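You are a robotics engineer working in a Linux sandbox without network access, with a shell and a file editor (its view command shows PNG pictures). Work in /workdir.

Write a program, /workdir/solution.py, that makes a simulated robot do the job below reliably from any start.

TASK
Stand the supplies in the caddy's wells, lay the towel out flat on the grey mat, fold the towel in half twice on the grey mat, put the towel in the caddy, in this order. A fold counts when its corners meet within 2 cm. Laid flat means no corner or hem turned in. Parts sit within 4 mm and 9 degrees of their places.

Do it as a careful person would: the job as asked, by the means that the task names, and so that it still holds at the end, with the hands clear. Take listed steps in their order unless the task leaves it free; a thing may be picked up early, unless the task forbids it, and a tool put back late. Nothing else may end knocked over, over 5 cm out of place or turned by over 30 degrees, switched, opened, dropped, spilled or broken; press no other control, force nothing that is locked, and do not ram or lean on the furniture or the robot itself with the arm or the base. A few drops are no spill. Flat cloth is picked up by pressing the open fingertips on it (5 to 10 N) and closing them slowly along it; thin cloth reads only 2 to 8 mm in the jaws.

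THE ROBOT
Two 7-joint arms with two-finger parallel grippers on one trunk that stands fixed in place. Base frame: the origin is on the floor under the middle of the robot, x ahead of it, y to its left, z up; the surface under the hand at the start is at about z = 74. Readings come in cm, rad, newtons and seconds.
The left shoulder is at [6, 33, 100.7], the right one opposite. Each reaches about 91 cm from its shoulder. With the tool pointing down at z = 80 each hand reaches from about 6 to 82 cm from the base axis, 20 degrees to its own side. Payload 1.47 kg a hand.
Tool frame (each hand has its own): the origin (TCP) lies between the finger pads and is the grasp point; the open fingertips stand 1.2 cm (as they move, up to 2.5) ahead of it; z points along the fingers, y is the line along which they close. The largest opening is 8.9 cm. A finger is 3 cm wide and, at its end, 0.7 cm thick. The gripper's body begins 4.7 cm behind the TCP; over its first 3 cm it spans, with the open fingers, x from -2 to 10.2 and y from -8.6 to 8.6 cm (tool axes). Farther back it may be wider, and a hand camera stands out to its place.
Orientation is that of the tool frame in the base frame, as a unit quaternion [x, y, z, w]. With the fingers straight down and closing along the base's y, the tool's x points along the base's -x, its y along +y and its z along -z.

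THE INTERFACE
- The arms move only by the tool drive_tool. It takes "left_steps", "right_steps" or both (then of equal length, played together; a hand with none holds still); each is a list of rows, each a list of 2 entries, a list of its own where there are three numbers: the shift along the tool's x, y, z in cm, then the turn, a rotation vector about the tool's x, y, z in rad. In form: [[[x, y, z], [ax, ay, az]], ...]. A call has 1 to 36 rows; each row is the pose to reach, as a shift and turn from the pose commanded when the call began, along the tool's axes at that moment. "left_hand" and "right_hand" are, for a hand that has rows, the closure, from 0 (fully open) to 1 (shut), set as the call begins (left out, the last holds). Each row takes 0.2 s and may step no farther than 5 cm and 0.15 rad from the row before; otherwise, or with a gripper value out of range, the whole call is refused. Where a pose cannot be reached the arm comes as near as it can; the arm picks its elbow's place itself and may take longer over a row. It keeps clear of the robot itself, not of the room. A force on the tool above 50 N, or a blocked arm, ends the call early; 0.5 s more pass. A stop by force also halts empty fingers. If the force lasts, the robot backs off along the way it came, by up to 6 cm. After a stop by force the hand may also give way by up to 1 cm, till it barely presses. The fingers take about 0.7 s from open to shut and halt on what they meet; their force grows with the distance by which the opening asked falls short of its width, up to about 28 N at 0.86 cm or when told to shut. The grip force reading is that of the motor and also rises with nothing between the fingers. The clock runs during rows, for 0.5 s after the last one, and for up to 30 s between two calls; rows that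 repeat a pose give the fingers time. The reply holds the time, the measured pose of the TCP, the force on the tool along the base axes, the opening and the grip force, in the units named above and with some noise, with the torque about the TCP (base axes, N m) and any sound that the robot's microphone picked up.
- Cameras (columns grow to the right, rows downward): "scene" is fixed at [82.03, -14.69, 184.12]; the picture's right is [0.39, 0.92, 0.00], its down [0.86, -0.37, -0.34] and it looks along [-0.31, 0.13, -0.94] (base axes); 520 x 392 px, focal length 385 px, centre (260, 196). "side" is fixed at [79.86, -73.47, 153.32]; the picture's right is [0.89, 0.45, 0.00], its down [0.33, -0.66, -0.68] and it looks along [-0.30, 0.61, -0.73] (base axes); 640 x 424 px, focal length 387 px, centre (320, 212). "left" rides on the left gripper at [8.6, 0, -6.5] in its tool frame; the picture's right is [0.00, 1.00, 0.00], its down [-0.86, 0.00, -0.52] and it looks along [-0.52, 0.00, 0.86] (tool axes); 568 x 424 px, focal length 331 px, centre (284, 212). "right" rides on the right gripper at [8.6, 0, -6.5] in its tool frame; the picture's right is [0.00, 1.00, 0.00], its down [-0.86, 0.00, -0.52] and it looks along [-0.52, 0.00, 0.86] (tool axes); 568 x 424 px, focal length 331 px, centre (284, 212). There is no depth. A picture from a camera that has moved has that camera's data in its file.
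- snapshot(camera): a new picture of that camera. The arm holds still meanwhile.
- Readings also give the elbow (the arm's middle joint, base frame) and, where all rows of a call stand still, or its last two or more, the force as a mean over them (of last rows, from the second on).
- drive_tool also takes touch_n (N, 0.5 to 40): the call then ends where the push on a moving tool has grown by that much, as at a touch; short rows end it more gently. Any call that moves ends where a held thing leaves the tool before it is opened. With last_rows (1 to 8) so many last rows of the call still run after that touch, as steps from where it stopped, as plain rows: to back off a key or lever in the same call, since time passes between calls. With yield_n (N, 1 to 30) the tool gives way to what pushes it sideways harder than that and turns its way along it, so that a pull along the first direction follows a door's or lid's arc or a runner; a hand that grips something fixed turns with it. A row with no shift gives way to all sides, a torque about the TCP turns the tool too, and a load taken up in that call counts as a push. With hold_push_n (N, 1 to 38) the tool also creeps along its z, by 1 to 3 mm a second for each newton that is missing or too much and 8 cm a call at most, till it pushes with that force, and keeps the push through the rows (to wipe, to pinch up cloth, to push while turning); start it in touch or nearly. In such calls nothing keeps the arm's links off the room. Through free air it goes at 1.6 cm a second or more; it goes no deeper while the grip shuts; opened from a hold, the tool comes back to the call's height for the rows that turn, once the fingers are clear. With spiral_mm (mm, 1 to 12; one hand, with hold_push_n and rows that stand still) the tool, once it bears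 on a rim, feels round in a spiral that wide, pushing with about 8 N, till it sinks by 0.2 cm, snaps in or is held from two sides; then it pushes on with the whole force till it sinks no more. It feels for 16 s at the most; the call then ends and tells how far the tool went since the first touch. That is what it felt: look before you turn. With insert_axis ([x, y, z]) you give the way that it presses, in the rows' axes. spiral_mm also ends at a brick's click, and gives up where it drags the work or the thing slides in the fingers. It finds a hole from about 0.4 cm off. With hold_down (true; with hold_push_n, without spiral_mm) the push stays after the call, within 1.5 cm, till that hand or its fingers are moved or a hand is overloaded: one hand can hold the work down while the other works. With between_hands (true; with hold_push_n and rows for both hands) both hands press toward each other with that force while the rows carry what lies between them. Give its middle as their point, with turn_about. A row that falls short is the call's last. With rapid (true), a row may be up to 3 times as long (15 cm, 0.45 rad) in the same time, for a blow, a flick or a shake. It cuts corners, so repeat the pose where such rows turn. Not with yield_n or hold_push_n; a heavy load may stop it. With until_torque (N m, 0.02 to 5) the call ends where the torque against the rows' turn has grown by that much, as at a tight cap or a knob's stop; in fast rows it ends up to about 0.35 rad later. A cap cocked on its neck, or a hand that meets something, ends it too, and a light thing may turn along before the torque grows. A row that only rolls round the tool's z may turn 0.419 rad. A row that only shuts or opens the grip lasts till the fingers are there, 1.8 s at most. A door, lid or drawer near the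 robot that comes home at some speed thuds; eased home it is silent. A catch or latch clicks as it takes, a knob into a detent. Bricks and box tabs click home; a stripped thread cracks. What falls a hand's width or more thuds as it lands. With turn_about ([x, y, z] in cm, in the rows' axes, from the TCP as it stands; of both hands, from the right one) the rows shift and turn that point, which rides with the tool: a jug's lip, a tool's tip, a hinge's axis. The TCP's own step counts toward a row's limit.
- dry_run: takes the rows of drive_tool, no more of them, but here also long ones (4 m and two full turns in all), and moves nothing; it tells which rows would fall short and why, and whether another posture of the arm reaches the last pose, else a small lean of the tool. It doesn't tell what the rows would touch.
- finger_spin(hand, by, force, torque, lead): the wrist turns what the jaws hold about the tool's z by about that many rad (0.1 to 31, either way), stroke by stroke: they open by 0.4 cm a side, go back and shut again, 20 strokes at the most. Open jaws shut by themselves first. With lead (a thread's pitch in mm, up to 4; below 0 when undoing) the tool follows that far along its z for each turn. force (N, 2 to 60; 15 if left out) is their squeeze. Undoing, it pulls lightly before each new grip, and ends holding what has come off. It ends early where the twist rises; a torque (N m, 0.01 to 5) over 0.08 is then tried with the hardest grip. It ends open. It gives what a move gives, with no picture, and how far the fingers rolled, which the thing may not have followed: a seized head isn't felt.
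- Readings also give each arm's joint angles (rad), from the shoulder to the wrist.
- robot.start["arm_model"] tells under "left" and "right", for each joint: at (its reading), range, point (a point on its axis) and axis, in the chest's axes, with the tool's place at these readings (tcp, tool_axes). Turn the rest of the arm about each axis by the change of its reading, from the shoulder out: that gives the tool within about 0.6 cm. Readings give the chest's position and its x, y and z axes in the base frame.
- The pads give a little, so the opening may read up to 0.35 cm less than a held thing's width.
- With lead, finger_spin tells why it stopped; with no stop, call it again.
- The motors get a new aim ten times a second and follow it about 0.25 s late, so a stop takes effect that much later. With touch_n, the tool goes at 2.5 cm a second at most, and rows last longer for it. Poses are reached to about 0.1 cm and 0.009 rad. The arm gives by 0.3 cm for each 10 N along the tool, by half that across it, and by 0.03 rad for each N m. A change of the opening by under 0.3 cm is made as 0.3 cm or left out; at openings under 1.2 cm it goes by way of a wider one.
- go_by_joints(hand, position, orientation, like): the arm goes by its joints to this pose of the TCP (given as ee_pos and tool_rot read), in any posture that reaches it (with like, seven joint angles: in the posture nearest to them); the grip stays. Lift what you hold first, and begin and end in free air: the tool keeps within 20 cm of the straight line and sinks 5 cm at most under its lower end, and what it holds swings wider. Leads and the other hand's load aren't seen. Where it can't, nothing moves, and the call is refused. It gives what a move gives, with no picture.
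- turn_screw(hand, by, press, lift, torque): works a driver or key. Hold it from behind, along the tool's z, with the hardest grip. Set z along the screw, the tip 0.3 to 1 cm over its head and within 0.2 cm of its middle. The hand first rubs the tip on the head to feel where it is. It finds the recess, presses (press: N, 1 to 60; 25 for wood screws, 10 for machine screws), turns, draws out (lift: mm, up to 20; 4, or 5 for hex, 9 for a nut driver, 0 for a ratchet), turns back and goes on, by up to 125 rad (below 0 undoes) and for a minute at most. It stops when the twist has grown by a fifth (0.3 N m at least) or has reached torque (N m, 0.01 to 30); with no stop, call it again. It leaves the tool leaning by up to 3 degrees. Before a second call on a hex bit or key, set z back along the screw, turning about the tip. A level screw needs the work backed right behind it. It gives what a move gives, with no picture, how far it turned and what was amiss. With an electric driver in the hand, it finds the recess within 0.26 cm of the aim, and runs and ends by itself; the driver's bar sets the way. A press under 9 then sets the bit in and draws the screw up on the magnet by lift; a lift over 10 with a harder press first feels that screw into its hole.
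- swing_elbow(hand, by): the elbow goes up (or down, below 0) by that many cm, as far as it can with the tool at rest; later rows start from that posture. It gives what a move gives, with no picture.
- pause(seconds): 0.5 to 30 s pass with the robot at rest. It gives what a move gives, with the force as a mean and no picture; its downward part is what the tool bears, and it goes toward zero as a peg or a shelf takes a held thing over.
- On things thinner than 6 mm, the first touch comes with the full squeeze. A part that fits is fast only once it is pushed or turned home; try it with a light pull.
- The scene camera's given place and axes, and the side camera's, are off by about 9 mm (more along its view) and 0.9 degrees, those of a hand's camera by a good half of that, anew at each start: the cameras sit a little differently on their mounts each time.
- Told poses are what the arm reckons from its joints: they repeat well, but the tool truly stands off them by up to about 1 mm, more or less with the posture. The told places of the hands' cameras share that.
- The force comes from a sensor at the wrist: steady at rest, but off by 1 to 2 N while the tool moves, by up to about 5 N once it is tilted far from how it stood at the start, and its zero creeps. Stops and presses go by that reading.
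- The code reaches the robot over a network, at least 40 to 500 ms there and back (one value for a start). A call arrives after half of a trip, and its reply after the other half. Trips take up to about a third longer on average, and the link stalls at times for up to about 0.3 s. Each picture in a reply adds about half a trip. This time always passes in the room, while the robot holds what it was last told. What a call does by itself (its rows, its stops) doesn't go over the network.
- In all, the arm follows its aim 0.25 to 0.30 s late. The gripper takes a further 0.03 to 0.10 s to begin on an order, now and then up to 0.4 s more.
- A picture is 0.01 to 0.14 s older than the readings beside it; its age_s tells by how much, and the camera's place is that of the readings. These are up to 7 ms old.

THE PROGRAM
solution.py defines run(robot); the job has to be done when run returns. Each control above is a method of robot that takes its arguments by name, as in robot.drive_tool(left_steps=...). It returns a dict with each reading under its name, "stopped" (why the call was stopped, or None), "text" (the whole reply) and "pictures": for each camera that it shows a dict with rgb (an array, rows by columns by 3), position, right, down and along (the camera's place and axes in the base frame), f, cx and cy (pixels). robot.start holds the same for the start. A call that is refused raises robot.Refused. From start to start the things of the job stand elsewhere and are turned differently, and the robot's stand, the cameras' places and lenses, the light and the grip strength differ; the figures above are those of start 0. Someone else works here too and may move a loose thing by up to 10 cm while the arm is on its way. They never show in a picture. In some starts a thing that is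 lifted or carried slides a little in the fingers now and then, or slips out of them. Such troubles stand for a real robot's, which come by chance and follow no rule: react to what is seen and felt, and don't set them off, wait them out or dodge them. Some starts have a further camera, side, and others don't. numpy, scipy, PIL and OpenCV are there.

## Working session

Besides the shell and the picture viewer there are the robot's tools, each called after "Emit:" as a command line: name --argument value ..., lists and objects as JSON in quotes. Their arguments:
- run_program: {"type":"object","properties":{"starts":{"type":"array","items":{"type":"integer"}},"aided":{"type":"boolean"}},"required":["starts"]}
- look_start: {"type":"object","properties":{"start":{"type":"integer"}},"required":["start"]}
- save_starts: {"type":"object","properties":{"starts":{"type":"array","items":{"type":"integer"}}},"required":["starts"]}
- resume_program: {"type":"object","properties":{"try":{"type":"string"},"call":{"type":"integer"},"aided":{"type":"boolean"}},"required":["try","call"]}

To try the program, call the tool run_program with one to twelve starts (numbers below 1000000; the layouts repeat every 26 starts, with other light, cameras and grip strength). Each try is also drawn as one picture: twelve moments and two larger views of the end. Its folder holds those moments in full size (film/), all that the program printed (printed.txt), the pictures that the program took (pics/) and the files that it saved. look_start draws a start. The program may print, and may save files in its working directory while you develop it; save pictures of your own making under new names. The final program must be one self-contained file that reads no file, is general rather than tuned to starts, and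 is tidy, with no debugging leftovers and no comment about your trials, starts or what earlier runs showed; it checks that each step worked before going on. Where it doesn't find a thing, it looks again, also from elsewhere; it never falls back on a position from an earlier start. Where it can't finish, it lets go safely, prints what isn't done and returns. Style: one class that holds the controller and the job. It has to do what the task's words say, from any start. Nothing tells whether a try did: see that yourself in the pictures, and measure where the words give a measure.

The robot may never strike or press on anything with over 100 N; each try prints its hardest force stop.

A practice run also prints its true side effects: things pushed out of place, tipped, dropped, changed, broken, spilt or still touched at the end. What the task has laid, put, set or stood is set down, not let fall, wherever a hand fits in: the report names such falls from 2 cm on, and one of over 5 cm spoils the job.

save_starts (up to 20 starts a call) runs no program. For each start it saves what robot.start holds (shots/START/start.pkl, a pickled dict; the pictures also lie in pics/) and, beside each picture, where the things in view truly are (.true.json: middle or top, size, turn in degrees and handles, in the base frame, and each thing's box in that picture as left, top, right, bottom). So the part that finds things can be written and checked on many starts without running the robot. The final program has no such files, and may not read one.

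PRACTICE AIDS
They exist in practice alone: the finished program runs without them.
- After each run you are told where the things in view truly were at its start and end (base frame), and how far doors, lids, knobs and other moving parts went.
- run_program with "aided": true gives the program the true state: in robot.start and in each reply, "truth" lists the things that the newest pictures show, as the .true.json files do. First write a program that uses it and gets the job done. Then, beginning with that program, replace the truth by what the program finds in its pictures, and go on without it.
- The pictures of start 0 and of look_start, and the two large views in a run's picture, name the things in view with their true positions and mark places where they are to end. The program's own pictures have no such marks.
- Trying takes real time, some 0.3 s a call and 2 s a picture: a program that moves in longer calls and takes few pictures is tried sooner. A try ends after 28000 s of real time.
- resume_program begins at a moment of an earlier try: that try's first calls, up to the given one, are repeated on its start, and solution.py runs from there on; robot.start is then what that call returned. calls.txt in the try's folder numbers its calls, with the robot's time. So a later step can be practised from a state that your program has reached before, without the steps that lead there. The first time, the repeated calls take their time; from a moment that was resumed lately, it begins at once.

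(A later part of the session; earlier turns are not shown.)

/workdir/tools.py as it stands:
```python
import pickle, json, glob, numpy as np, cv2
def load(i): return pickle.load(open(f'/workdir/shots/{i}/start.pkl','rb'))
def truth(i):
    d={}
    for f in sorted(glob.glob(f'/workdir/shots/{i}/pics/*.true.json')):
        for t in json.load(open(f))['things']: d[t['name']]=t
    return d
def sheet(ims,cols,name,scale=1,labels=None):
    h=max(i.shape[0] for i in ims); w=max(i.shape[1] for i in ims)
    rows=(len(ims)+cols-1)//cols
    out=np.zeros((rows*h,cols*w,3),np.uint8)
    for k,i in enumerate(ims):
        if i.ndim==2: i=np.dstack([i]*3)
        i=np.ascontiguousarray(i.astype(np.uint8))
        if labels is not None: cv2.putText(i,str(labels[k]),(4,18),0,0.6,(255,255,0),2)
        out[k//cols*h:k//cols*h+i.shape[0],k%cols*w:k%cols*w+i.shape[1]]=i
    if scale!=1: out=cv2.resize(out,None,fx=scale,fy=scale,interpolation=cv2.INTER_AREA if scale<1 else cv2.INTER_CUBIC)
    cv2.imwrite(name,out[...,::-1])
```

View /workdir/v/a.png

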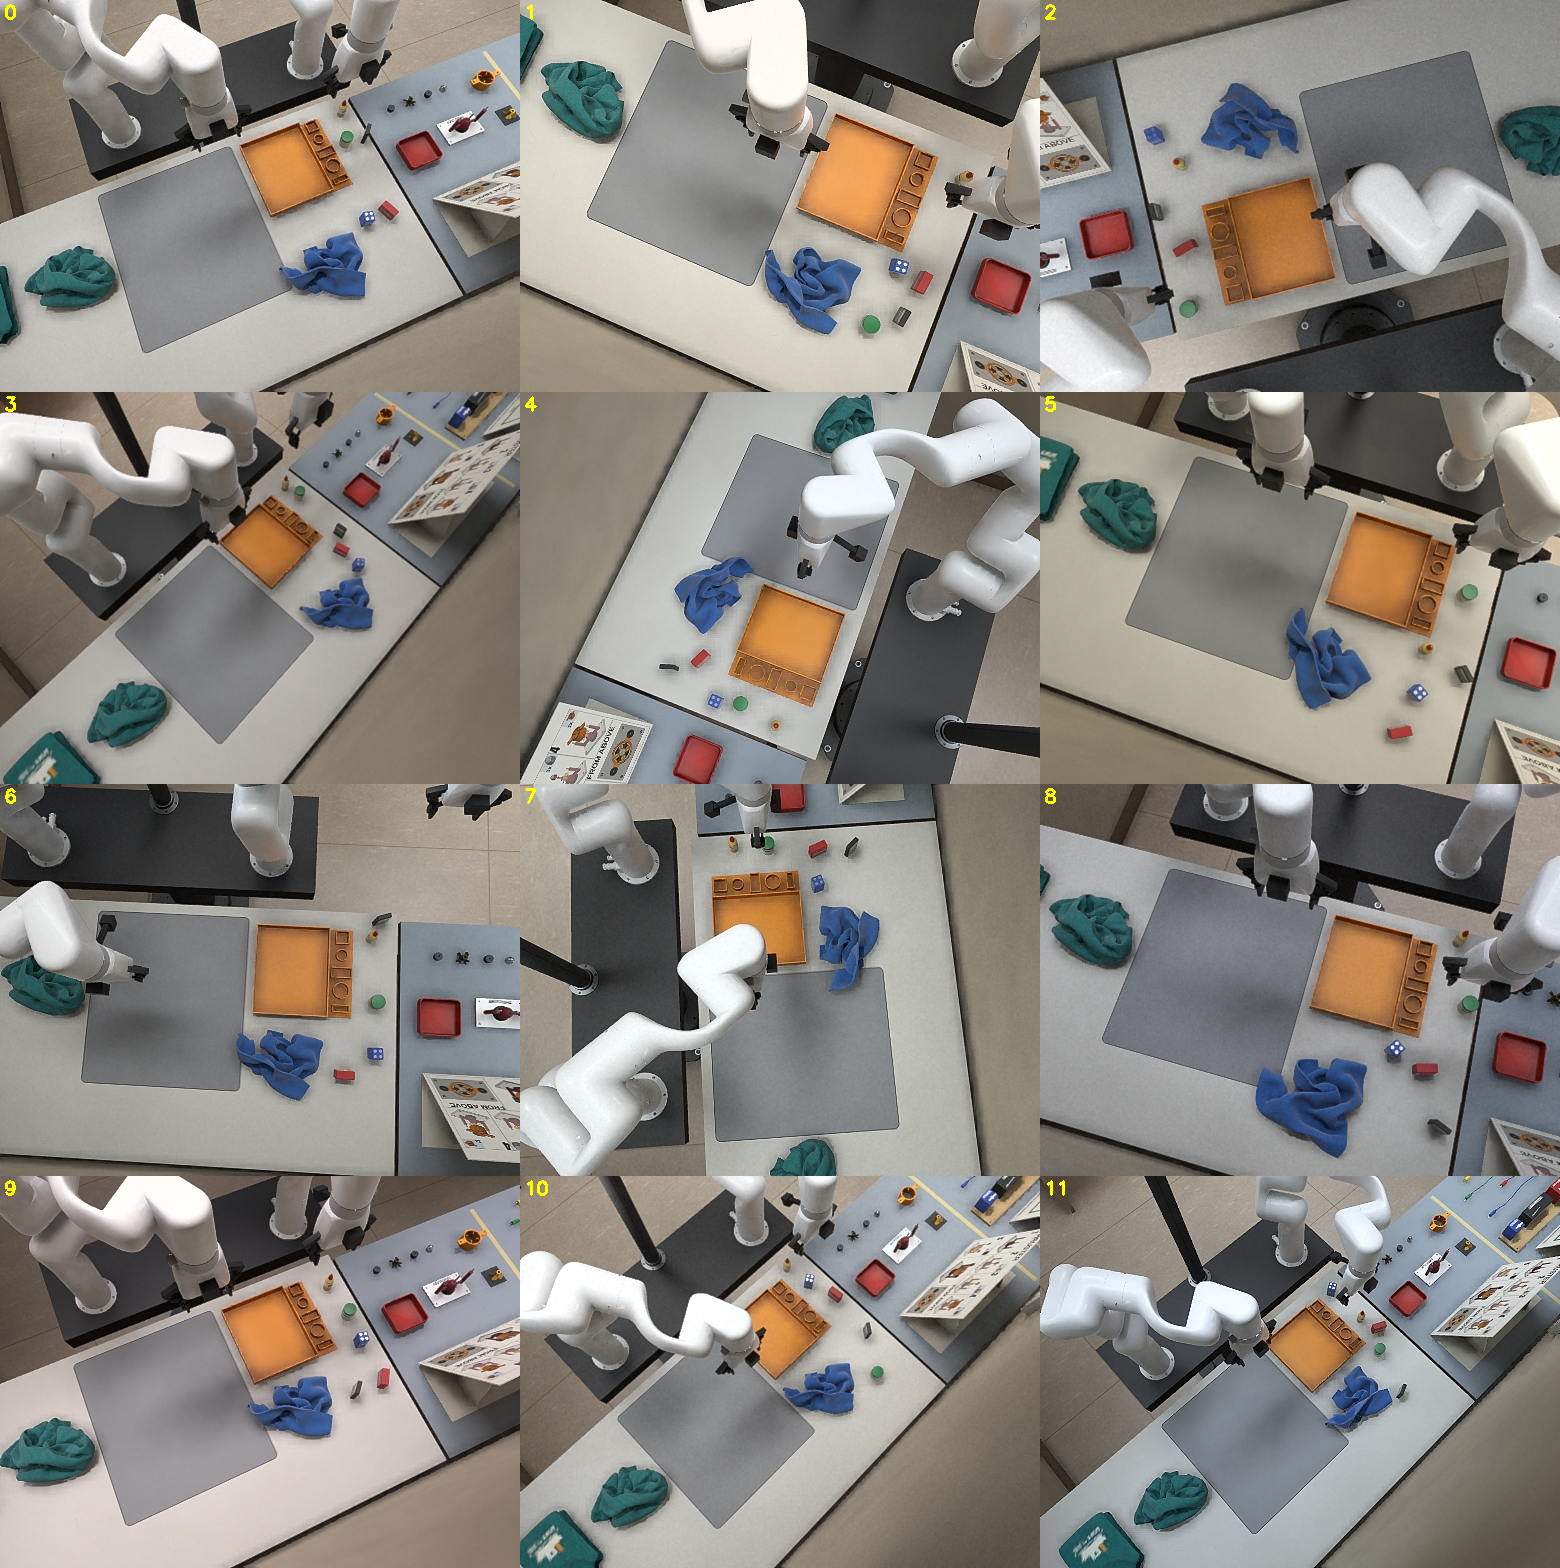

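View /workdir/v/b.png

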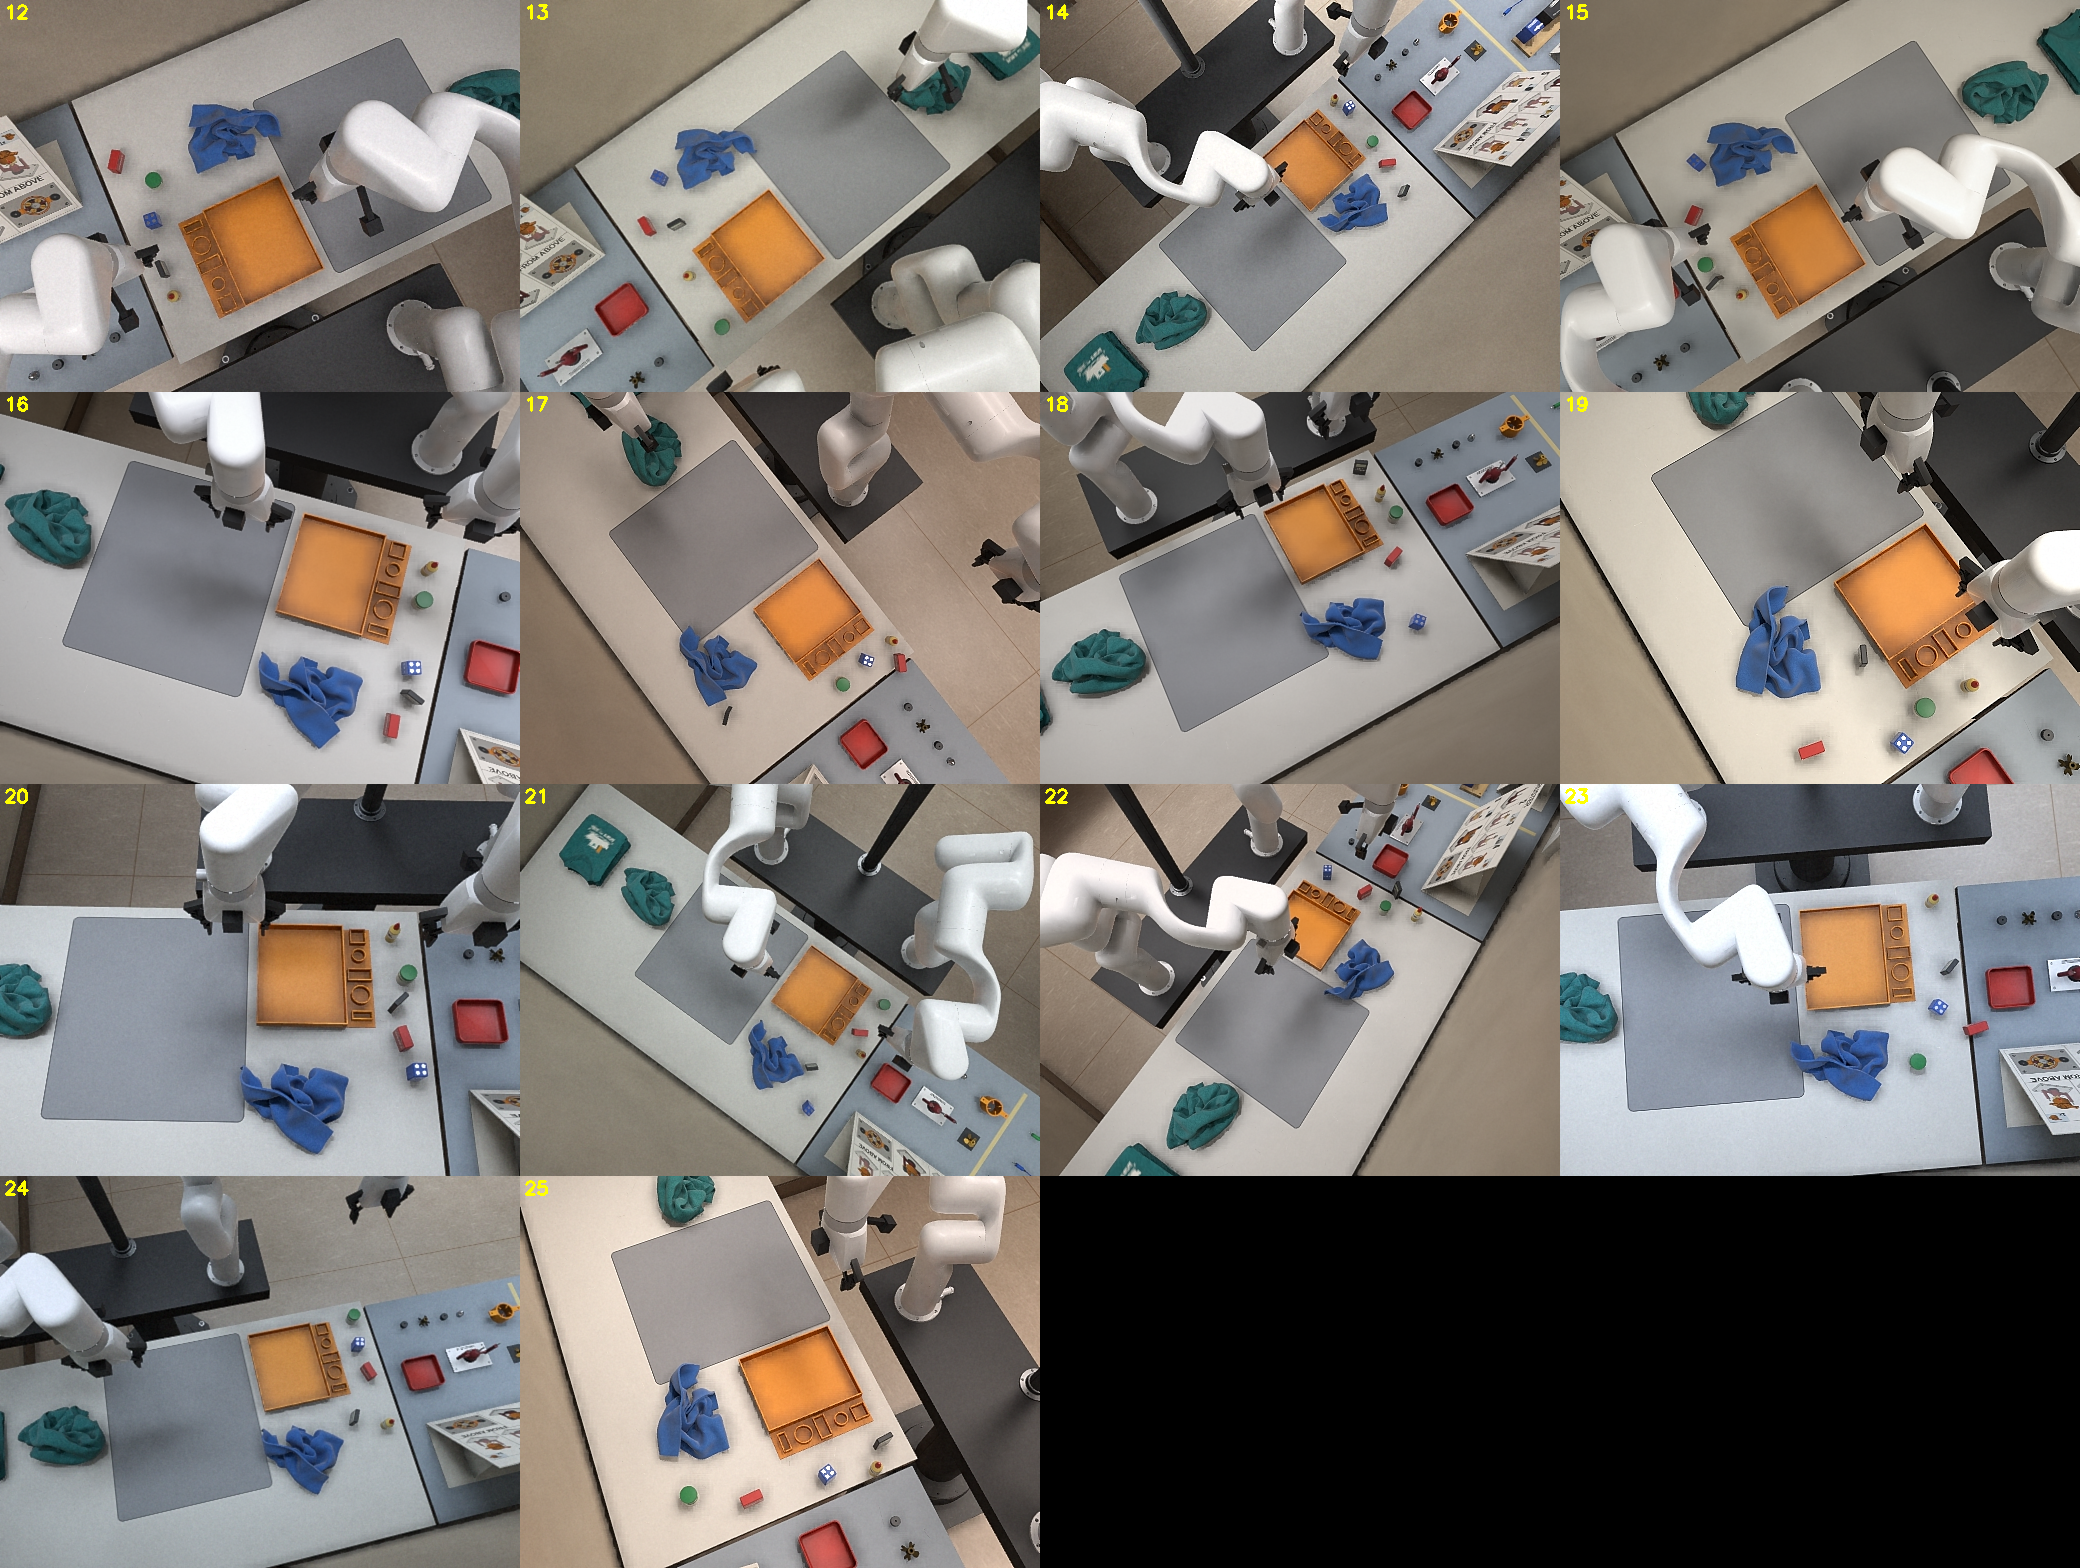

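```bash
cd /workdir; python3 -c "
from tools import *
np.set_printoptions(precision=1,suppress=True,linewidth=200)
for i in range(26):
    t=truth(i); m=np.array(t['grey mat']['top']); m[2]=0
    x=t['towel']
    print(i,m[:2],(np.array(x['centre'])-m)[:2],(np.array(x['own_corners'])-np.array(x['centre'])*[1,1,0]).ravel(),x['top_z'], load(i)['left_tool_rot'],load(i)['right_tool_rot'])
print()
for i in range(26):
    t=truth(i); m=np.array(t['grey mat']['top']); m[2]=0
    print(i,[ (n[:5],tuple(float(round(v,1)) for v in (np.array(t[n]['centre'])-m)[:2]),t[n]['yaw']) for n in ['receiver battery','shaft oiler','spares case','grease pot','cell tester'] if n in t], t.get('pond caddy',{}).get('yaw'))
ims=[]
for i in [0,1,2,3,5,8,9,16,18,19,20,21]:
    ims.append(load(i)['pictures']['left']['rgb'])
sheet(ims,3,'v/a.png')
"
```

```text
0 [ 49.  -24.2] [23.2 33.1] [  0.6   7.7  74.3  -7.2  -0.3  74.4  -5.2 -12.9  74.5   5.4   8.7  76.1] 82.3 [0.0, 1.0, 0.0, 0.0] [0.0, 1.0, 0.0, 0.0]
1 [ 54.  -19.2] [18.4 34.2] [ -0.3   8.   74.4  -6.5   0.5  74.8  -3.1 -12.8  74.4   5.6   9.   76.2] 82.2 [-0.001, 1.0, -0.001, 0.001] [0.0, 1.0, 0.0, 0.001]
2 [ 54.  -19.2] [19.2 35.5] [  4.1   6.5  74.3  -6.7   3.   74.4  -9.5 -10.2  74.5   7.4   5.8  76. ] 82.4 [0.0, 1.0, 0.0, 0.0] [0.0, 1.0, 0.0, 0.0]
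3 [ 49.  -24.2] [24.  35.4] [  3.7   6.5  74.3  -6.7   2.7  74.4  -9.6 -10.   74.5   8.3   6.1  76.4] 82.4 [-0.001, 1.0, -0.001, 0.001] [-0.001, 1.0, 0.0, 0.0]
4 [ 49.  -44.2] [16.1 31.3] [  3.6   7.2  74.3  -6.5   2.3  74.4  -8.6 -10.8  74.4   6.6   6.6  76.7] 82.9 [0.0, 1.0, 0.0, 0.0] [0.001, 1.0, 0.0, -0.001]
5 [ 49.  -14.2] [17.3 28. ] [  4.4   5.7  74.3  -6.6   3.4  74.4 -11.   -9.1  74.6   8.    5.2  75.9] 82.4 [-0.001, 1.0, 0.0, 0.0] [0.0, 1.0, -0.001, -0.001]
6 [49.   5.8] [15.2 32.6] [  1.5   7.7  74.3  -7.2   0.5  74.4  -6.2 -12.   74.4   6.3   8.2  76.8] 82.5 [-0.001, 1.0, 0.0, 0.0] [0.0, 1.0, -0.001, -0.001]
7 [ 49.  -24.2] [14.7 29. ] [  1.1   7.2  74.3  -7.3   0.2  74.4  -5.7 -13.1  74.3   5.4   8.5  77.1] 82.5 [0.0, 1.0, 0.0, 0.0] [0.0, 1.0, 0.0, 0.0]
8 [ 54.  -19.2] [22.6 31.8] [ -2.7   8.   74.3  -7.9  -2.3  74.9  -2.7 -14.2  74.3  12.1   7.6  74.3] 79.6 [0.0, 1.0, -0.001, 0.0] [0.0, 1.0, -0.001, 0.001]
9 [ 49.  -24.2] [14.2 32.4] [  1.9   7.3  74.3  -7.2   0.8  74.4  -6.2 -12.7  74.4   6.2   7.9  76.4] 82.4 [-0.001, 1.0, 0.001, -0.001] [0.0, 1.0, 0.0, 0.0]
10 [ 49.  -24.2] [17.1 33.2] [  4.3   6.5  74.3  -6.4   3.   74.4 -10.   -9.6  74.4   7.5   5.8  77. ] 82.4 [0.001, 1.0, -0.001, -0.001] [-0.001, 1.0, -0.001, -0.001]
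11 [ 49.  -24.2] [15.8 33.9] [ -1.6   7.6  74.3  -7.4  -2.   74.4  -1.3 -14.2  74.4   4.3  10.3  76.6] 82.0 [-0.001, 1.0, -0.001, 0.0] [0.001, 1.0, 0.001, 0.001]
12 [ 49.  -44.2] [18.4 31.1] [  1.5   8.   74.6  -6.8   0.5  74.4  -5.9 -12.6  74.4   5.7   8.2  76.4] 82.8 [0.0, 1.0, 0.0, -0.001] [0.0, 1.0, 0.0, 0.0]
13 [49.  15.8] [22.  31.1] [  2.5   7.4  74.3  -7.2   1.3  74.4  -7.3 -11.5  74.4   7.1   7.3  76.5] 82.5 [0.0, 1.0, 0.0, 0.0] [0.0, 1.0, 0.001, 0.0]
14 [ 54.  -29.2] [12.8 36.6] [  1.2   7.3  74.3  -7.3   0.2  74.4  -6.  -12.5  74.4   6.    8.5  76.4] 82.4 [0.0, 1.0, 0.0, 0.0] [0.0, 1.0, 0.0, 0.0]
15 [ 49.  -24.2] [21.  35.6] [  2.2   7.4  74.3  -7.1   1.1  74.4  -7.7 -11.7  74.6   7.1   7.9  76.9] 82.4 [0.0, 1.0, -0.002, 0.0] [-0.001, 1.0, 0.0, 0.0]
16 [ 54.  -19.2] [18.9 36.9] [  0.7   7.8  74.3  -7.3   0.1  74.4  -6.  -13.2  74.5   5.8   8.5  76.2] 82.2 [0.0, 1.0, 0.001, -0.002] [0.0, 1.0, 0.0, 0.0]
17 [49.  20.8] [22.1 30.4] [ -2.2   8.1  74.3  -7.   -2.3  74.4  -0.4 -14.   74.4   3.   10.   76.2] 82.4 [0.0, 1.0, -0.001, 0.0] [0.0, 1.0, -0.001, 0.002]
18 [ 49.  -24.2] [19.8 29.8] [  3.7   6.8  74.3  -6.6   2.5  74.4  -9.3 -10.2  74.5   7.8   6.4  76.6] 82.7 [-0.001, 1.0, -0.001, 0.0] [0.0, 1.0, 0.0, 0.0]
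19 [ 49.  -24.2] [20.9 29.5] [  3.2   7.   74.3  -7.    2.   74.4  -9.  -10.8  74.6   7.9   6.4  75.7] 82.3 [0.0, 1.0, 0.0, 0.001] [0.0, 1.0, 0.0, 0.0]
20 [ 49.  -54.2] [19.8 33.1] [  2.    7.5  74.3  -7.2   0.8  74.5  -7.  -12.3  74.6   6.3   7.7  76.4] 82.5 [0.0, 1.0, 0.0, 0.001] [-0.001, 1.0, 0.0, 0.0]
21 [ 49.  -24.2] [19.2 36.3] [  3.4   6.9  74.4  -7.    2.1  74.4  -8.7 -11.2  74.4   7.5   6.3  76.5] 82.5 [0.0, 1.0, -0.001, 0.001] [0.0, 1.0, 0.0, 0.0]
22 [ 49.  -24.2] [14.5 30.9] [  1.3   7.1  74.3  -7.2   0.2  74.4  -6.1 -12.8  74.7   5.8   8.8  76.4] 82.4 [0.0, 1.0, 0.0, 0.0] [0.001, 1.0, 0.0, 0.0]
23 [ 54.  -29.2] [16.1 32.7] [  1.4   7.6  74.3  -6.6   0.5  74.3  -5.5 -13.4  74.6   6.3   8.3  76.8] 82.2 [0.0, 1.0, 0.0, 0.0] [-0.001, 1.0, 0.0, 0.0]
24 [54.  10.8] [17.5 32.4] [  3.9   6.4  74.5  -6.7   2.7  74.4  -9.4 -10.4  74.4   8.    5.5  76. ] 82.4 [0.0, 1.0, -0.001, 0.0] [0.0, 1.0, 0.0, 0.001]
25 [ 54.  -59.2] [19.2 33.5] [  1.2   7.6  74.3  -7.1   0.2  74.4  -6.4 -12.3  74.5   5.9   8.7  76.7] 82.5 [-0.001, 1.0, 0.0, 0.0] [0.0, 1.0, 0.0, 0.0]

0 [('recei', (15.0, 49.3), 75.0), ('shaft', (-20.6, 59.6), 17.0), ('spare', (15.1, 56.4), 20.0), ('greas', (-10.6, 55.9), -125.0), ('cell ', (-9.6, 62.2), 135.0)] -90.0
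1 [('recei', (6.5, 51.5), -85.0), ('shaft', (-18.8, 58.3), -74.0), ('spare', (7.9, 57.9), -8.0), ('greas', (21.1, 50.2), -99.0), ('cell ', (16.9, 56.1), -9.0)] -90.0
2 [('recei', (22.0, 58.4), -83.0), ('shaft', (13.6, 53.9), -96.0), ('spare', (-6.3, 57.3), -75.0), ('greas', (-20.2, 59.5), 155.0), ('cell ', (3.7, 62.0), 2.0)] -90.0
3 [('recei', (19.0, 50.2), 37.0), ('shaft', (-20.2, 57.0), -5.0), ('spare', (11.2, 50.9), 13.0), ('greas', (-14.1, 58.0), 33.0), ('cell ', (6.5, 55.8), -177.0)] -90.0
4 [('recei', (2.9, 59.5), 88.0), ('shaft', (-14.5, 59.5), -85.0), ('spare', (11.3, 50.5), 66.0), ('greas', (-3.6, 57.7), -109.0), ('cell ', (18.3, 55.8), -161.0)] -90.0
5 [('recei', (17.0, 51.6), -122.0), ('shaft', (6.4, 50.8), -3.0), ('spare', (26.8, 50.3), -61.0), ('greas', (-10.1, 56.9), -134.0), ('cell ', (9.3, 60.8), -137.0)] -90.0
6 [('recei', (12.1, 57.9), 93.0), ('shaft', (-19.8, 56.5), 75.0), ('spare', (18.1, 49.8), 89.0), ('greas', (-1.7, 58.1), 146.0), ('cell ', (-24.8, 58.9), 109.0)] None
7 [('recei', (8.0, 46.4), -72.0), ('shaft', (-15.0, 59.9), -135.0), ('spare', (9.0, 57.0), 22.0), ('greas', (-5.2, 59.0), -130.0), ('cell ', (18.5, 56.5), -138.0)] -90.0
8 [('recei', (7.8, 46.2), -125.0), ('shaft', (-23.9, 56.5), -110.0), ('spare', (10.3, 54.1), 105.0), ('greas', (-7.5, 61.1), 0.0), ('cell ', (22.2, 59.4), 67.0)] -90.0
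9 [('recei', (3.9, 58.4), 76.0), ('shaft', (-16.8, 58.2), -173.0), ('spare', (16.9, 58.7), 146.0), ('greas', (-5.8, 59.5), -96.0), ('cell ', (16.8, 49.6), -43.0)] -90.0
10 [('recei', (-13.6, 57.0), -148.0), ('shaft', (-23.2, 55.8), -174.0), ('spare', (-3.9, 60.2), 6.0), ('greas', (25.2, 49.7), 61.0), ('cell ', (13.0, 58.1), 144.0)] -90.0
11 [('recei', (-20.3, 56.6), -151.0), ('shaft', (-5.0, 56.6), -6.0), ('spare', (2.1, 58.7), 65.0), ('greas', (8.3, 52.4), 110.0), ('cell ', (24.2, 46.8), -67.0)] -90.0
12 [('recei', (5.7, 56.6), -6.0), ('shaft', (-12.8, 58.9), 37.0), ('spare', (23.3, 59.2), 146.0), ('greas', (14.5, 52.5), -80.0), ('cell ', (-6.0, 58.8), 0.0)] -90.0
13 [('recei', (24.6, 46.7), -60.0), ('shaft', (-2.8, 56.0), 27.0), ('spare', (15.6, 57.3), -6.0), ('greas', (-18.8, 56.6), 103.0), ('cell ', (10.6, 50.5), -99.0)] -90.0
14 [('recei', (-14.1, 59.0), 80.0), ('shaft', (-19.7, 57.1), -37.0), ('spare', (9.1, 55.2), 52.0), ('greas', (0.1, 56.3), 168.0), ('cell ', (19.8, 52.2), -68.0)] -90.0
15 [('recei', (24.6, 48.7), 15.0), ('shaft', (-11.7, 55.7), -100.0), ('spare', (12.7, 56.4), 126.0), ('greas', (-0.3, 59.7), 180.0), ('cell ', (-5.5, 60.1), -74.0)] -90.0
16 [('recei', (7.1, 57.2), -164.0), ('shaft', (-16.7, 56.4), 83.0), ('spare', (20.5, 56.0), -176.0), ('greas', (-8.7, 56.4), -165.0), ('cell ', (13.3, 58.7), -113.0)] -90.0
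17 [('recei', (-14.2, 56.5), -58.0), ('shaft', (-23.6, 56.8), 58.0), ('spare', (-21.6, 63.3), -122.0), ('greas', (-4.4, 57.7), 81.0), ('cell ', (27.6, 44.3), -142.0)] None
18 [('recei', (27.7, 47.0), 131.0), ('shaft', (-10.8, 58.1), 13.0), ('spare', (8.2, 51.2), 111.0), ('greas', (-3.0, 58.7), -112.0), ('cell ', (-21.4, 57.2), 56.0)] -90.0
19 [('recei', (10.4, 59.7), -166.0), ('shaft', (-8.0, 58.4), 165.0), ('spare', (26.3, 50.8), -15.0), ('greas', (2.6, 56.7), -21.0), ('cell ', (7.1, 41.1), -120.0)] -90.0
20 [('recei', (13.4, 59.4), 92.0), ('shaft', (-19.9, 56.9), -62.0), ('spare', (6.0, 57.2), -164.0), ('greas', (-9.2, 59.3), 91.0), ('cell ', (-2.1, 56.5), 133.0)] -90.0
21 [('recei', (25.3, 56.4), 81.0), ('shaft', (-0.6, 60.7), 107.0), ('spare', (-6.6, 56.2), -58.0), ('greas', (-19.4, 57.2), -97.0), ('cell ', (13.1, 49.2), -50.0)] -90.0
22 [('recei', (-15.4, 57.4), 32.0), ('shaft', (20.3, 59.9), -105.0), ('spare', (0.3, 58.1), 65.0), ('greas', (9.5, 56.3), 2.0), ('cell ', (9.8, 64.6), -43.0)] -90.0
23 [('recei', (5.0, 56.5), 50.0), ('shaft', (-21.6, 57.8), -119.0), ('spare', (10.8, 65.4), 104.0), ('greas', (17.7, 50.2), -38.0), ('cell ', (-4.6, 60.2), 136.0)] -90.0
24 [('recei', (-11.4, 57.6), 73.0), ('shaft', (14.6, 58.8), 29.0), ('spare', (-2.3, 58.4), -165.0), ('greas', (-21.2, 59.1), -82.0), ('cell ', (10.8, 49.6), -27.0)] None
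25 [('recei', (-5.4, 59.8), 14.0), ('shaft', (-16.5, 62.9), -2.0), ('spare', (12.7, 58.1), 2.0), ('greas', (25.6, 52.0), -75.0), ('cell ', (-20.9, 57.7), -175.0)] -90.0
```

View /workdir/v/a.png

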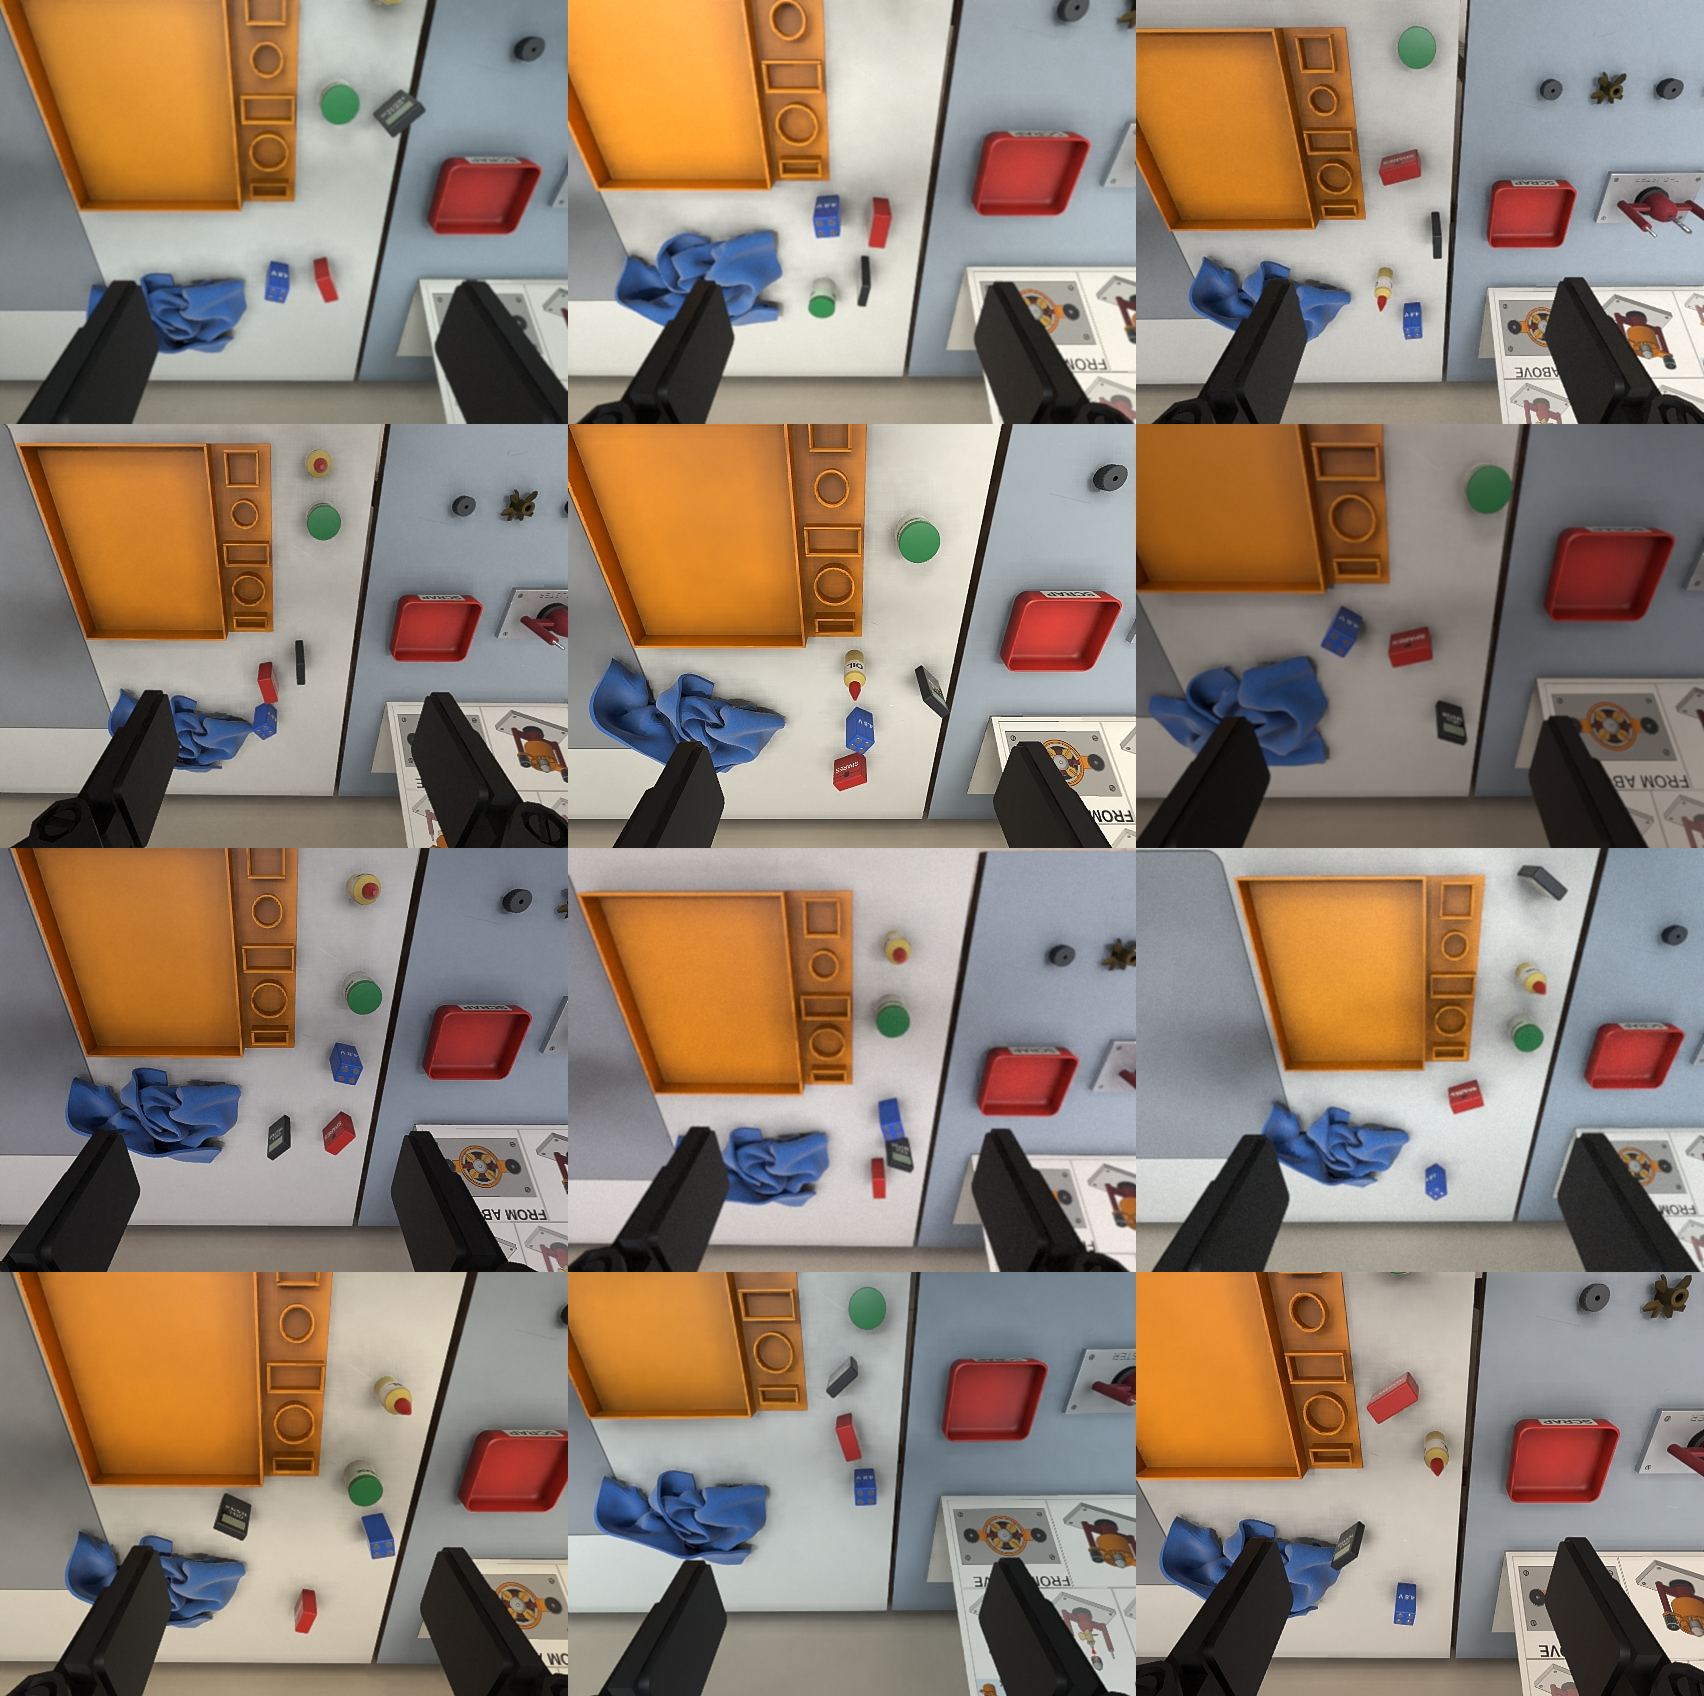

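```bash
cd /workdir; mkdir -p dev; cat > dev/base0.py <<'E'
import numpy as np, cv2, time, pickle
from scipy.spatial.transform import Rotation as Rot
np.set_printoptions(precision=2,suppress=True,linewidth=200)
DOWN=np.diag([-1.,1.,-1.])
def down(yaw=0., lean=0., toward=0.):
    R=Rot.from_euler('z',yaw).as_matrix()@DOWN
    if lean:
        ax=np.array([np.sin(toward),-np.cos(toward),0.])
        R=Rot.from_rotvec(ax*lean).as_matrix()@R
    return R
class B:
    def __init__(s,robot):
        s.r=robot; s.last=robot.start; s.n=0; s.truth={}; s.take(robot.start)
    def take(s,rep):
        s.last=rep
        for t in rep.get('truth',[]) or []: s.truth[t['name']]=t
        return rep
    def pos(s,h): return np.array(s.last[h+'_ee_pos'],float)
    def rot(s,h): return Rot.from_quat(s.last[h+'_tool_rot']).as_matrix()
    def rows(s,h,way,step,turn):
        p0,R0=s.pos(h),s.rot(h); p,R=p0,R0; out=[]
        for q,Q in way:
            q=np.array(q,float); Q=R if Q is None else Q
            rv=Rot.from_matrix(R.T@Q).as_rotvec()
            n=max(1,int(np.ceil(max(np.linalg.norm(q-p)/step,np.linalg.norm(rv)/turn))))
            for k in range(1,n+1):
                out.append((p+(q-p)*k/n,R@Rot.from_rotvec(rv*k/n).as_matrix()))
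            p,R=q,Q
        return out
    def play(s,h,poses,grip=None,**kw):
        while poses:
            part,poses=poses[:36],poses[36:]
            p0,R0=s.pos(h),s.rot(h)
            rows=[[(R0.T@(p-p0)).tolist(),Rot.from_matrix(R0.T@R).as_rotvec().tolist()] for p,R in part]
            a={h+'_steps':rows}
            if grip is not None: a[h+'_hand']=grip
            t=time.time()
            rep=s.take(s.r.drive_tool(**a,**kw))
            print(f'drive {h} n={len(rows)} t={rep["t"]:.1f} real={time.time()-t:.1f} pos',s.pos(h),'err',s.pos(h)-part[-1][0],'F',rep[h+'_ft_force'],'open',rep[h+'_opening'],rep[h+'_grip_force'],rep['stopped'],list(rep.get('pictures',{})))
            if rep['stopped']: break
        return rep
    def go(s,h,p,R=None,step=4.,turn=.13,**kw): return s.play(h,s.rows(h,[(p,R)],step,turn),**kw)
    def path(s,h,way,step=4.,turn=.13,**kw): return s.play(h,s.rows(h,way,step,turn),**kw)
    def hold(s,h,n,grip=None,**kw):
        a={h+'_steps':[[[0,0,0],[0,0,0]]]*n}
        if grip is not None: a[h+'_hand']=grip
        t=time.time(); rep=s.take(s.r.drive_tool(**a,**kw))
        print(f'hold {h} g={grip} t={rep["t"]:.1f} real={time.time()-t:.1f} pos',s.pos(h),'F',rep[h+'_ft_force'],'open',rep[h+'_opening'],rep[h+'_grip_force'],rep['stopped'])
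        return rep
    def snap(s,c,tag=''):
        t=time.time(); rep=s.take(s.r.snapshot(camera=c)); p=rep['pictures'][c]
        pickle.dump(dict(pic=p,truth=rep.get('truth'),read={k:v for k,v in rep.items() if k not in('pictures','truth')}),open(f'snap{s.n:03d}_{c}.pkl','wb'))
        print('snap',s.n,c,tag,f'real={time.time()-t:.1f}',{k:v for k,v in s.truth.get('towel',{}).items() if k in('own_corners','lies_open','top_z')}); s.n+=1
        return p
E
cat dev/base0.py > solution.py; cat >> solution.py <<'E'
def run(robot):
    b=B(robot)
    rep=b.go('right',[40,-30,106],down())
    print(rep['text']); print(rep.keys())
    for p,yaw in [([42,20.5,95],0),([34,20.5,88],0),([44,20.5,88],0),([39.5,20.5,95],-np.pi/2),([39.5,20.5,95],-np.pi*.99),([39.5,20.5,95],-np.pi/2),([45,30,95],0),([68,28,90],0),([74,9,98],0)]:
        b.go('left',p,down(yaw)); b.snap('left'); print(b.last['left_joint angles'])
    print(b.last['text'])
    b.go('left',[40,40,106],down())
    c=np.array(b.truth['towel']['own_corners'][2])
    b.go('right',[c[0],c[1]+1.5,95],down(0)); b.snap('right')
    b.go('right',[c[0],c[1]+1.5,82],down(0),grip=0.4); b.snap('right')
    b.go('right',[c[0],c[1]+1.5,74],down(0),touch_n=5,step=1.); print(b.last['text']); b.snap('right')
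    b.hold('right',8,grip=1,hold_push_n=7); print(b.last['text']);b.snap('right')
    b.go('right',[c[0],c[1],85]); b.snap('right'); b.snap('side')
    b.go('right',[60,-20,100]); b.snap('side')
    b.go('right',[60,-20,125]); b.snap('side'); b.snap('scene')
    b.path('right',[([65,-8,118],None),([50,-25,90],None),([30,-42,78],None)],step=3); b.snap('side')
    b.hold('right',4,grip=0.3)
    b.go('right',[30,-42,110]); b.snap('side'); b.snap('scene')
E
```

```text
(no output)
```

Emit:
run_program --starts '[0]' --aided true

```text
start 0: the program crashed; ended at 4 s after 3 calls; force stops 0; side effects: none; picture: runs/003_start0/film.png
truly, at the start (base frame, cm): receiver battery middle [64.0, 25.1, 76.8], turned 75.0 degrees; shaft oiler middle [28.4, 35.4, 78.1], turned 17.0 degrees; spares case middle [64.1, 32.2, 76.3], turned 20.0 degrees; grease pot middle [38.4, 31.7, 76.3], turned -125.0 degrees; cell tester middle [39.4, 38.0, 77.2], turned 135.0 degrees; towel middle [72.2, 8.9, 76.3], its own corners [[72.8, 16.6, 74.3], [65.0, 8.6, 74.4], [67.0, -4.0, 74.5], [77.6, 17.6, 76.1]], 23% lying open; grey mat top [49.0, -24.2, 74.0], turned 90.0 degrees; caddy top [39.5, 10.4, 74.4], turned 90.0 degrees; pond caddy middle [39.5, 13.8, 75.5], turned -90.0 degrees; knurled nut middle [33.5, 51.0, 74.9], turned -90.0 degrees; scrap tray middle [50.5, 51.0, 75.5], turned -90.0 degrees; chipped propeller middle [33.5, 58.0, 75.3], turned -90.0 degrees
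truly, at the end (base frame, cm): receiver battery middle [64.0, 25.1, 76.8], turned 75.0 degrees; shaft oiler middle [28.4, 35.4, 78.1], turned 17.0 degrees; spares case middle [64.1, 32.2, 76.3], turned 20.0 degrees; grease pot middle [38.4, 31.7, 76.3], turned -125.0 degrees; cell tester middle [39.4, 38.0, 77.2], turned 135.0 degrees; towel middle [72.2, 8.9, 76.3], its own corners [[72.8, 16.6, 74.3], [65.0, 8.6, 74.4], [67.0, -4.0, 74.5], [77.6, 17.6, 76.1]], 23% lying open; grey mat top [49.0, -24.2, 74.0], turned 90.0 degrees; caddy top [39.5, 10.4, 74.4], turned 90.0 degrees; pond caddy middle [39.5, 13.8, 75.5], turned -90.0 degrees; knurled nut middle [33.5, 51.0, 74.9], turned -90.0 degrees; scrap tray middle [50.5, 51.0, 75.5], turned -90.0 degrees; teal t-shirt middle [47.6, -58.3, 76.6], its own corners (two of the hem, then the upper outer ends) [[42.4, -68.5, 74.2], [40.8, -51.2, 74.7], [46.5, -54.2, 74.1], [47.2, -62.8, 74.1]], the middle of its top edge [48.9, -51.3, 75.1], 22% lying open; chipped propeller middle [33.5, 58.0, 75.3], turned -90.0 degrees
drive right n=6 t=1.8 real=2.8 pos [ 39.99 -30.05 106.06] err [-0.01 -0.05  0.06] F [-0.1, 0.0, 0.0] open 8.89 0.1 None []
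t: 1.8
left_ee_pos: [37.96, 26.45, 106.82]
left_tool_rot: [0.0, 1.0, 0.0, 0.0]
left_ft_force: [0.2, -0.3, 0.3]
left_ft_torque: [0.03, 0.02, 0.0]
left_opening: 8.89
left_grip_force: 0.1
left_joint angles: [1.398, -0.864, -0.766, 2.192, -0.557, 1.639, -2.344]
left_elbow: [6.19, 53.12, 122.6]
right_ee_pos: [39.99, -30.05, 106.06]
right_tool_rot: [-0.001, 1.0, 0.002, 0.0]
right_ft_force: [-0.1, 0.0, 0.0]
right_ft_torque: [-0.02, -0.02, 0.0]
right_opening: 8.89
right_grip_force: 0.1
right_joint angles: [0.574, -0.513, -0.377, 2.215, -0.182, 1.41, -2.873]
right_elbow: [-1.5, -40.11, 128.6]
right joints allow a turn about the tool's z of: [6.283, -1.396]
chest position: [0.01, -0.0, 100.71]
chest axes: [[1.0, -0.0001, 0.0], [0.0001, 1.0, 0.0], [0.0, 0.0, 1.0]]
dict_keys(['stopped', 'text', 't', 'left_ee_pos', 'left_tool_rot', 'left_ft_force', 'left_ft_torque', 'left_opening', 'left_grip_force', 'left_joint angles', 'left_elbow', 'right_ee_pos', 'right_tool_rot', 'right_ft_force', 'right_ft_torque', 'right_opening', 'right_grip_force', 'right_joint angles', 'right_elbow', "right joints allow a turn about the tool's z of", 'chest position', 'chest axes', 'truth', 'pictures'])
drive left n=4 t=3.3 real=2.4 pos [41.99 20.48 95.01] err [-0.01 -0.02  0.01] F [-0.5, 0.3, 0.3] open 8.89 0.0 None []
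snap 0 left  real=1.2 {'top_z': 82.3, 'own_corners': [[72.8, 16.6, 74.3], [65.0, 8.6, 74.4], [67.0, -4.0, 74.5], [77.6, 17.6, 76.1]], 'lies_open': 0.23}
Traceback (most recent call last):
  File "solution.py", line 60, in run
    b.go('left',p,down(yaw)); b.snap('left'); print(b.last['left_joint angles'])
                                                    ~~~~~~^^^^^^^^^^^^^^^^^^^^^
KeyError: 'left_joint angles'
```

```bash
cd /workdir; sed -i 's/        s.last=rep$/        s.last={**s.last,**rep}/' dev/base0.py solution.py; ls -R runs | head -40; python3 -c "
import pickle,glob
d=pickle.load(open(glob.glob('runs/003_start0/snap*')[0],'rb')); print(d['read'])"
```

```text
runs:
003_start0

runs/003_start0:
calls.txt
film
film.png
pics
printed.txt
snap000_left.pkl
solution.py

runs/003_start0/film:
00_0s.png
01_0s.png
02_0s.png
03_0s.png
04_0s.png
05_0s.png
06_4s.png
07_4s.png
08_4s.png
09_4s.png
10_4s.png
11_4s.png

runs/003_start0/pics:
000_left.json
000_left.png
000_right.json
000_right.png
000_scene.json
000_scene.png
000_side.json
000_side.png
003_left.json
003_left.png
{'stopped': None, 'text': 'taken', 'taken': ''}
```

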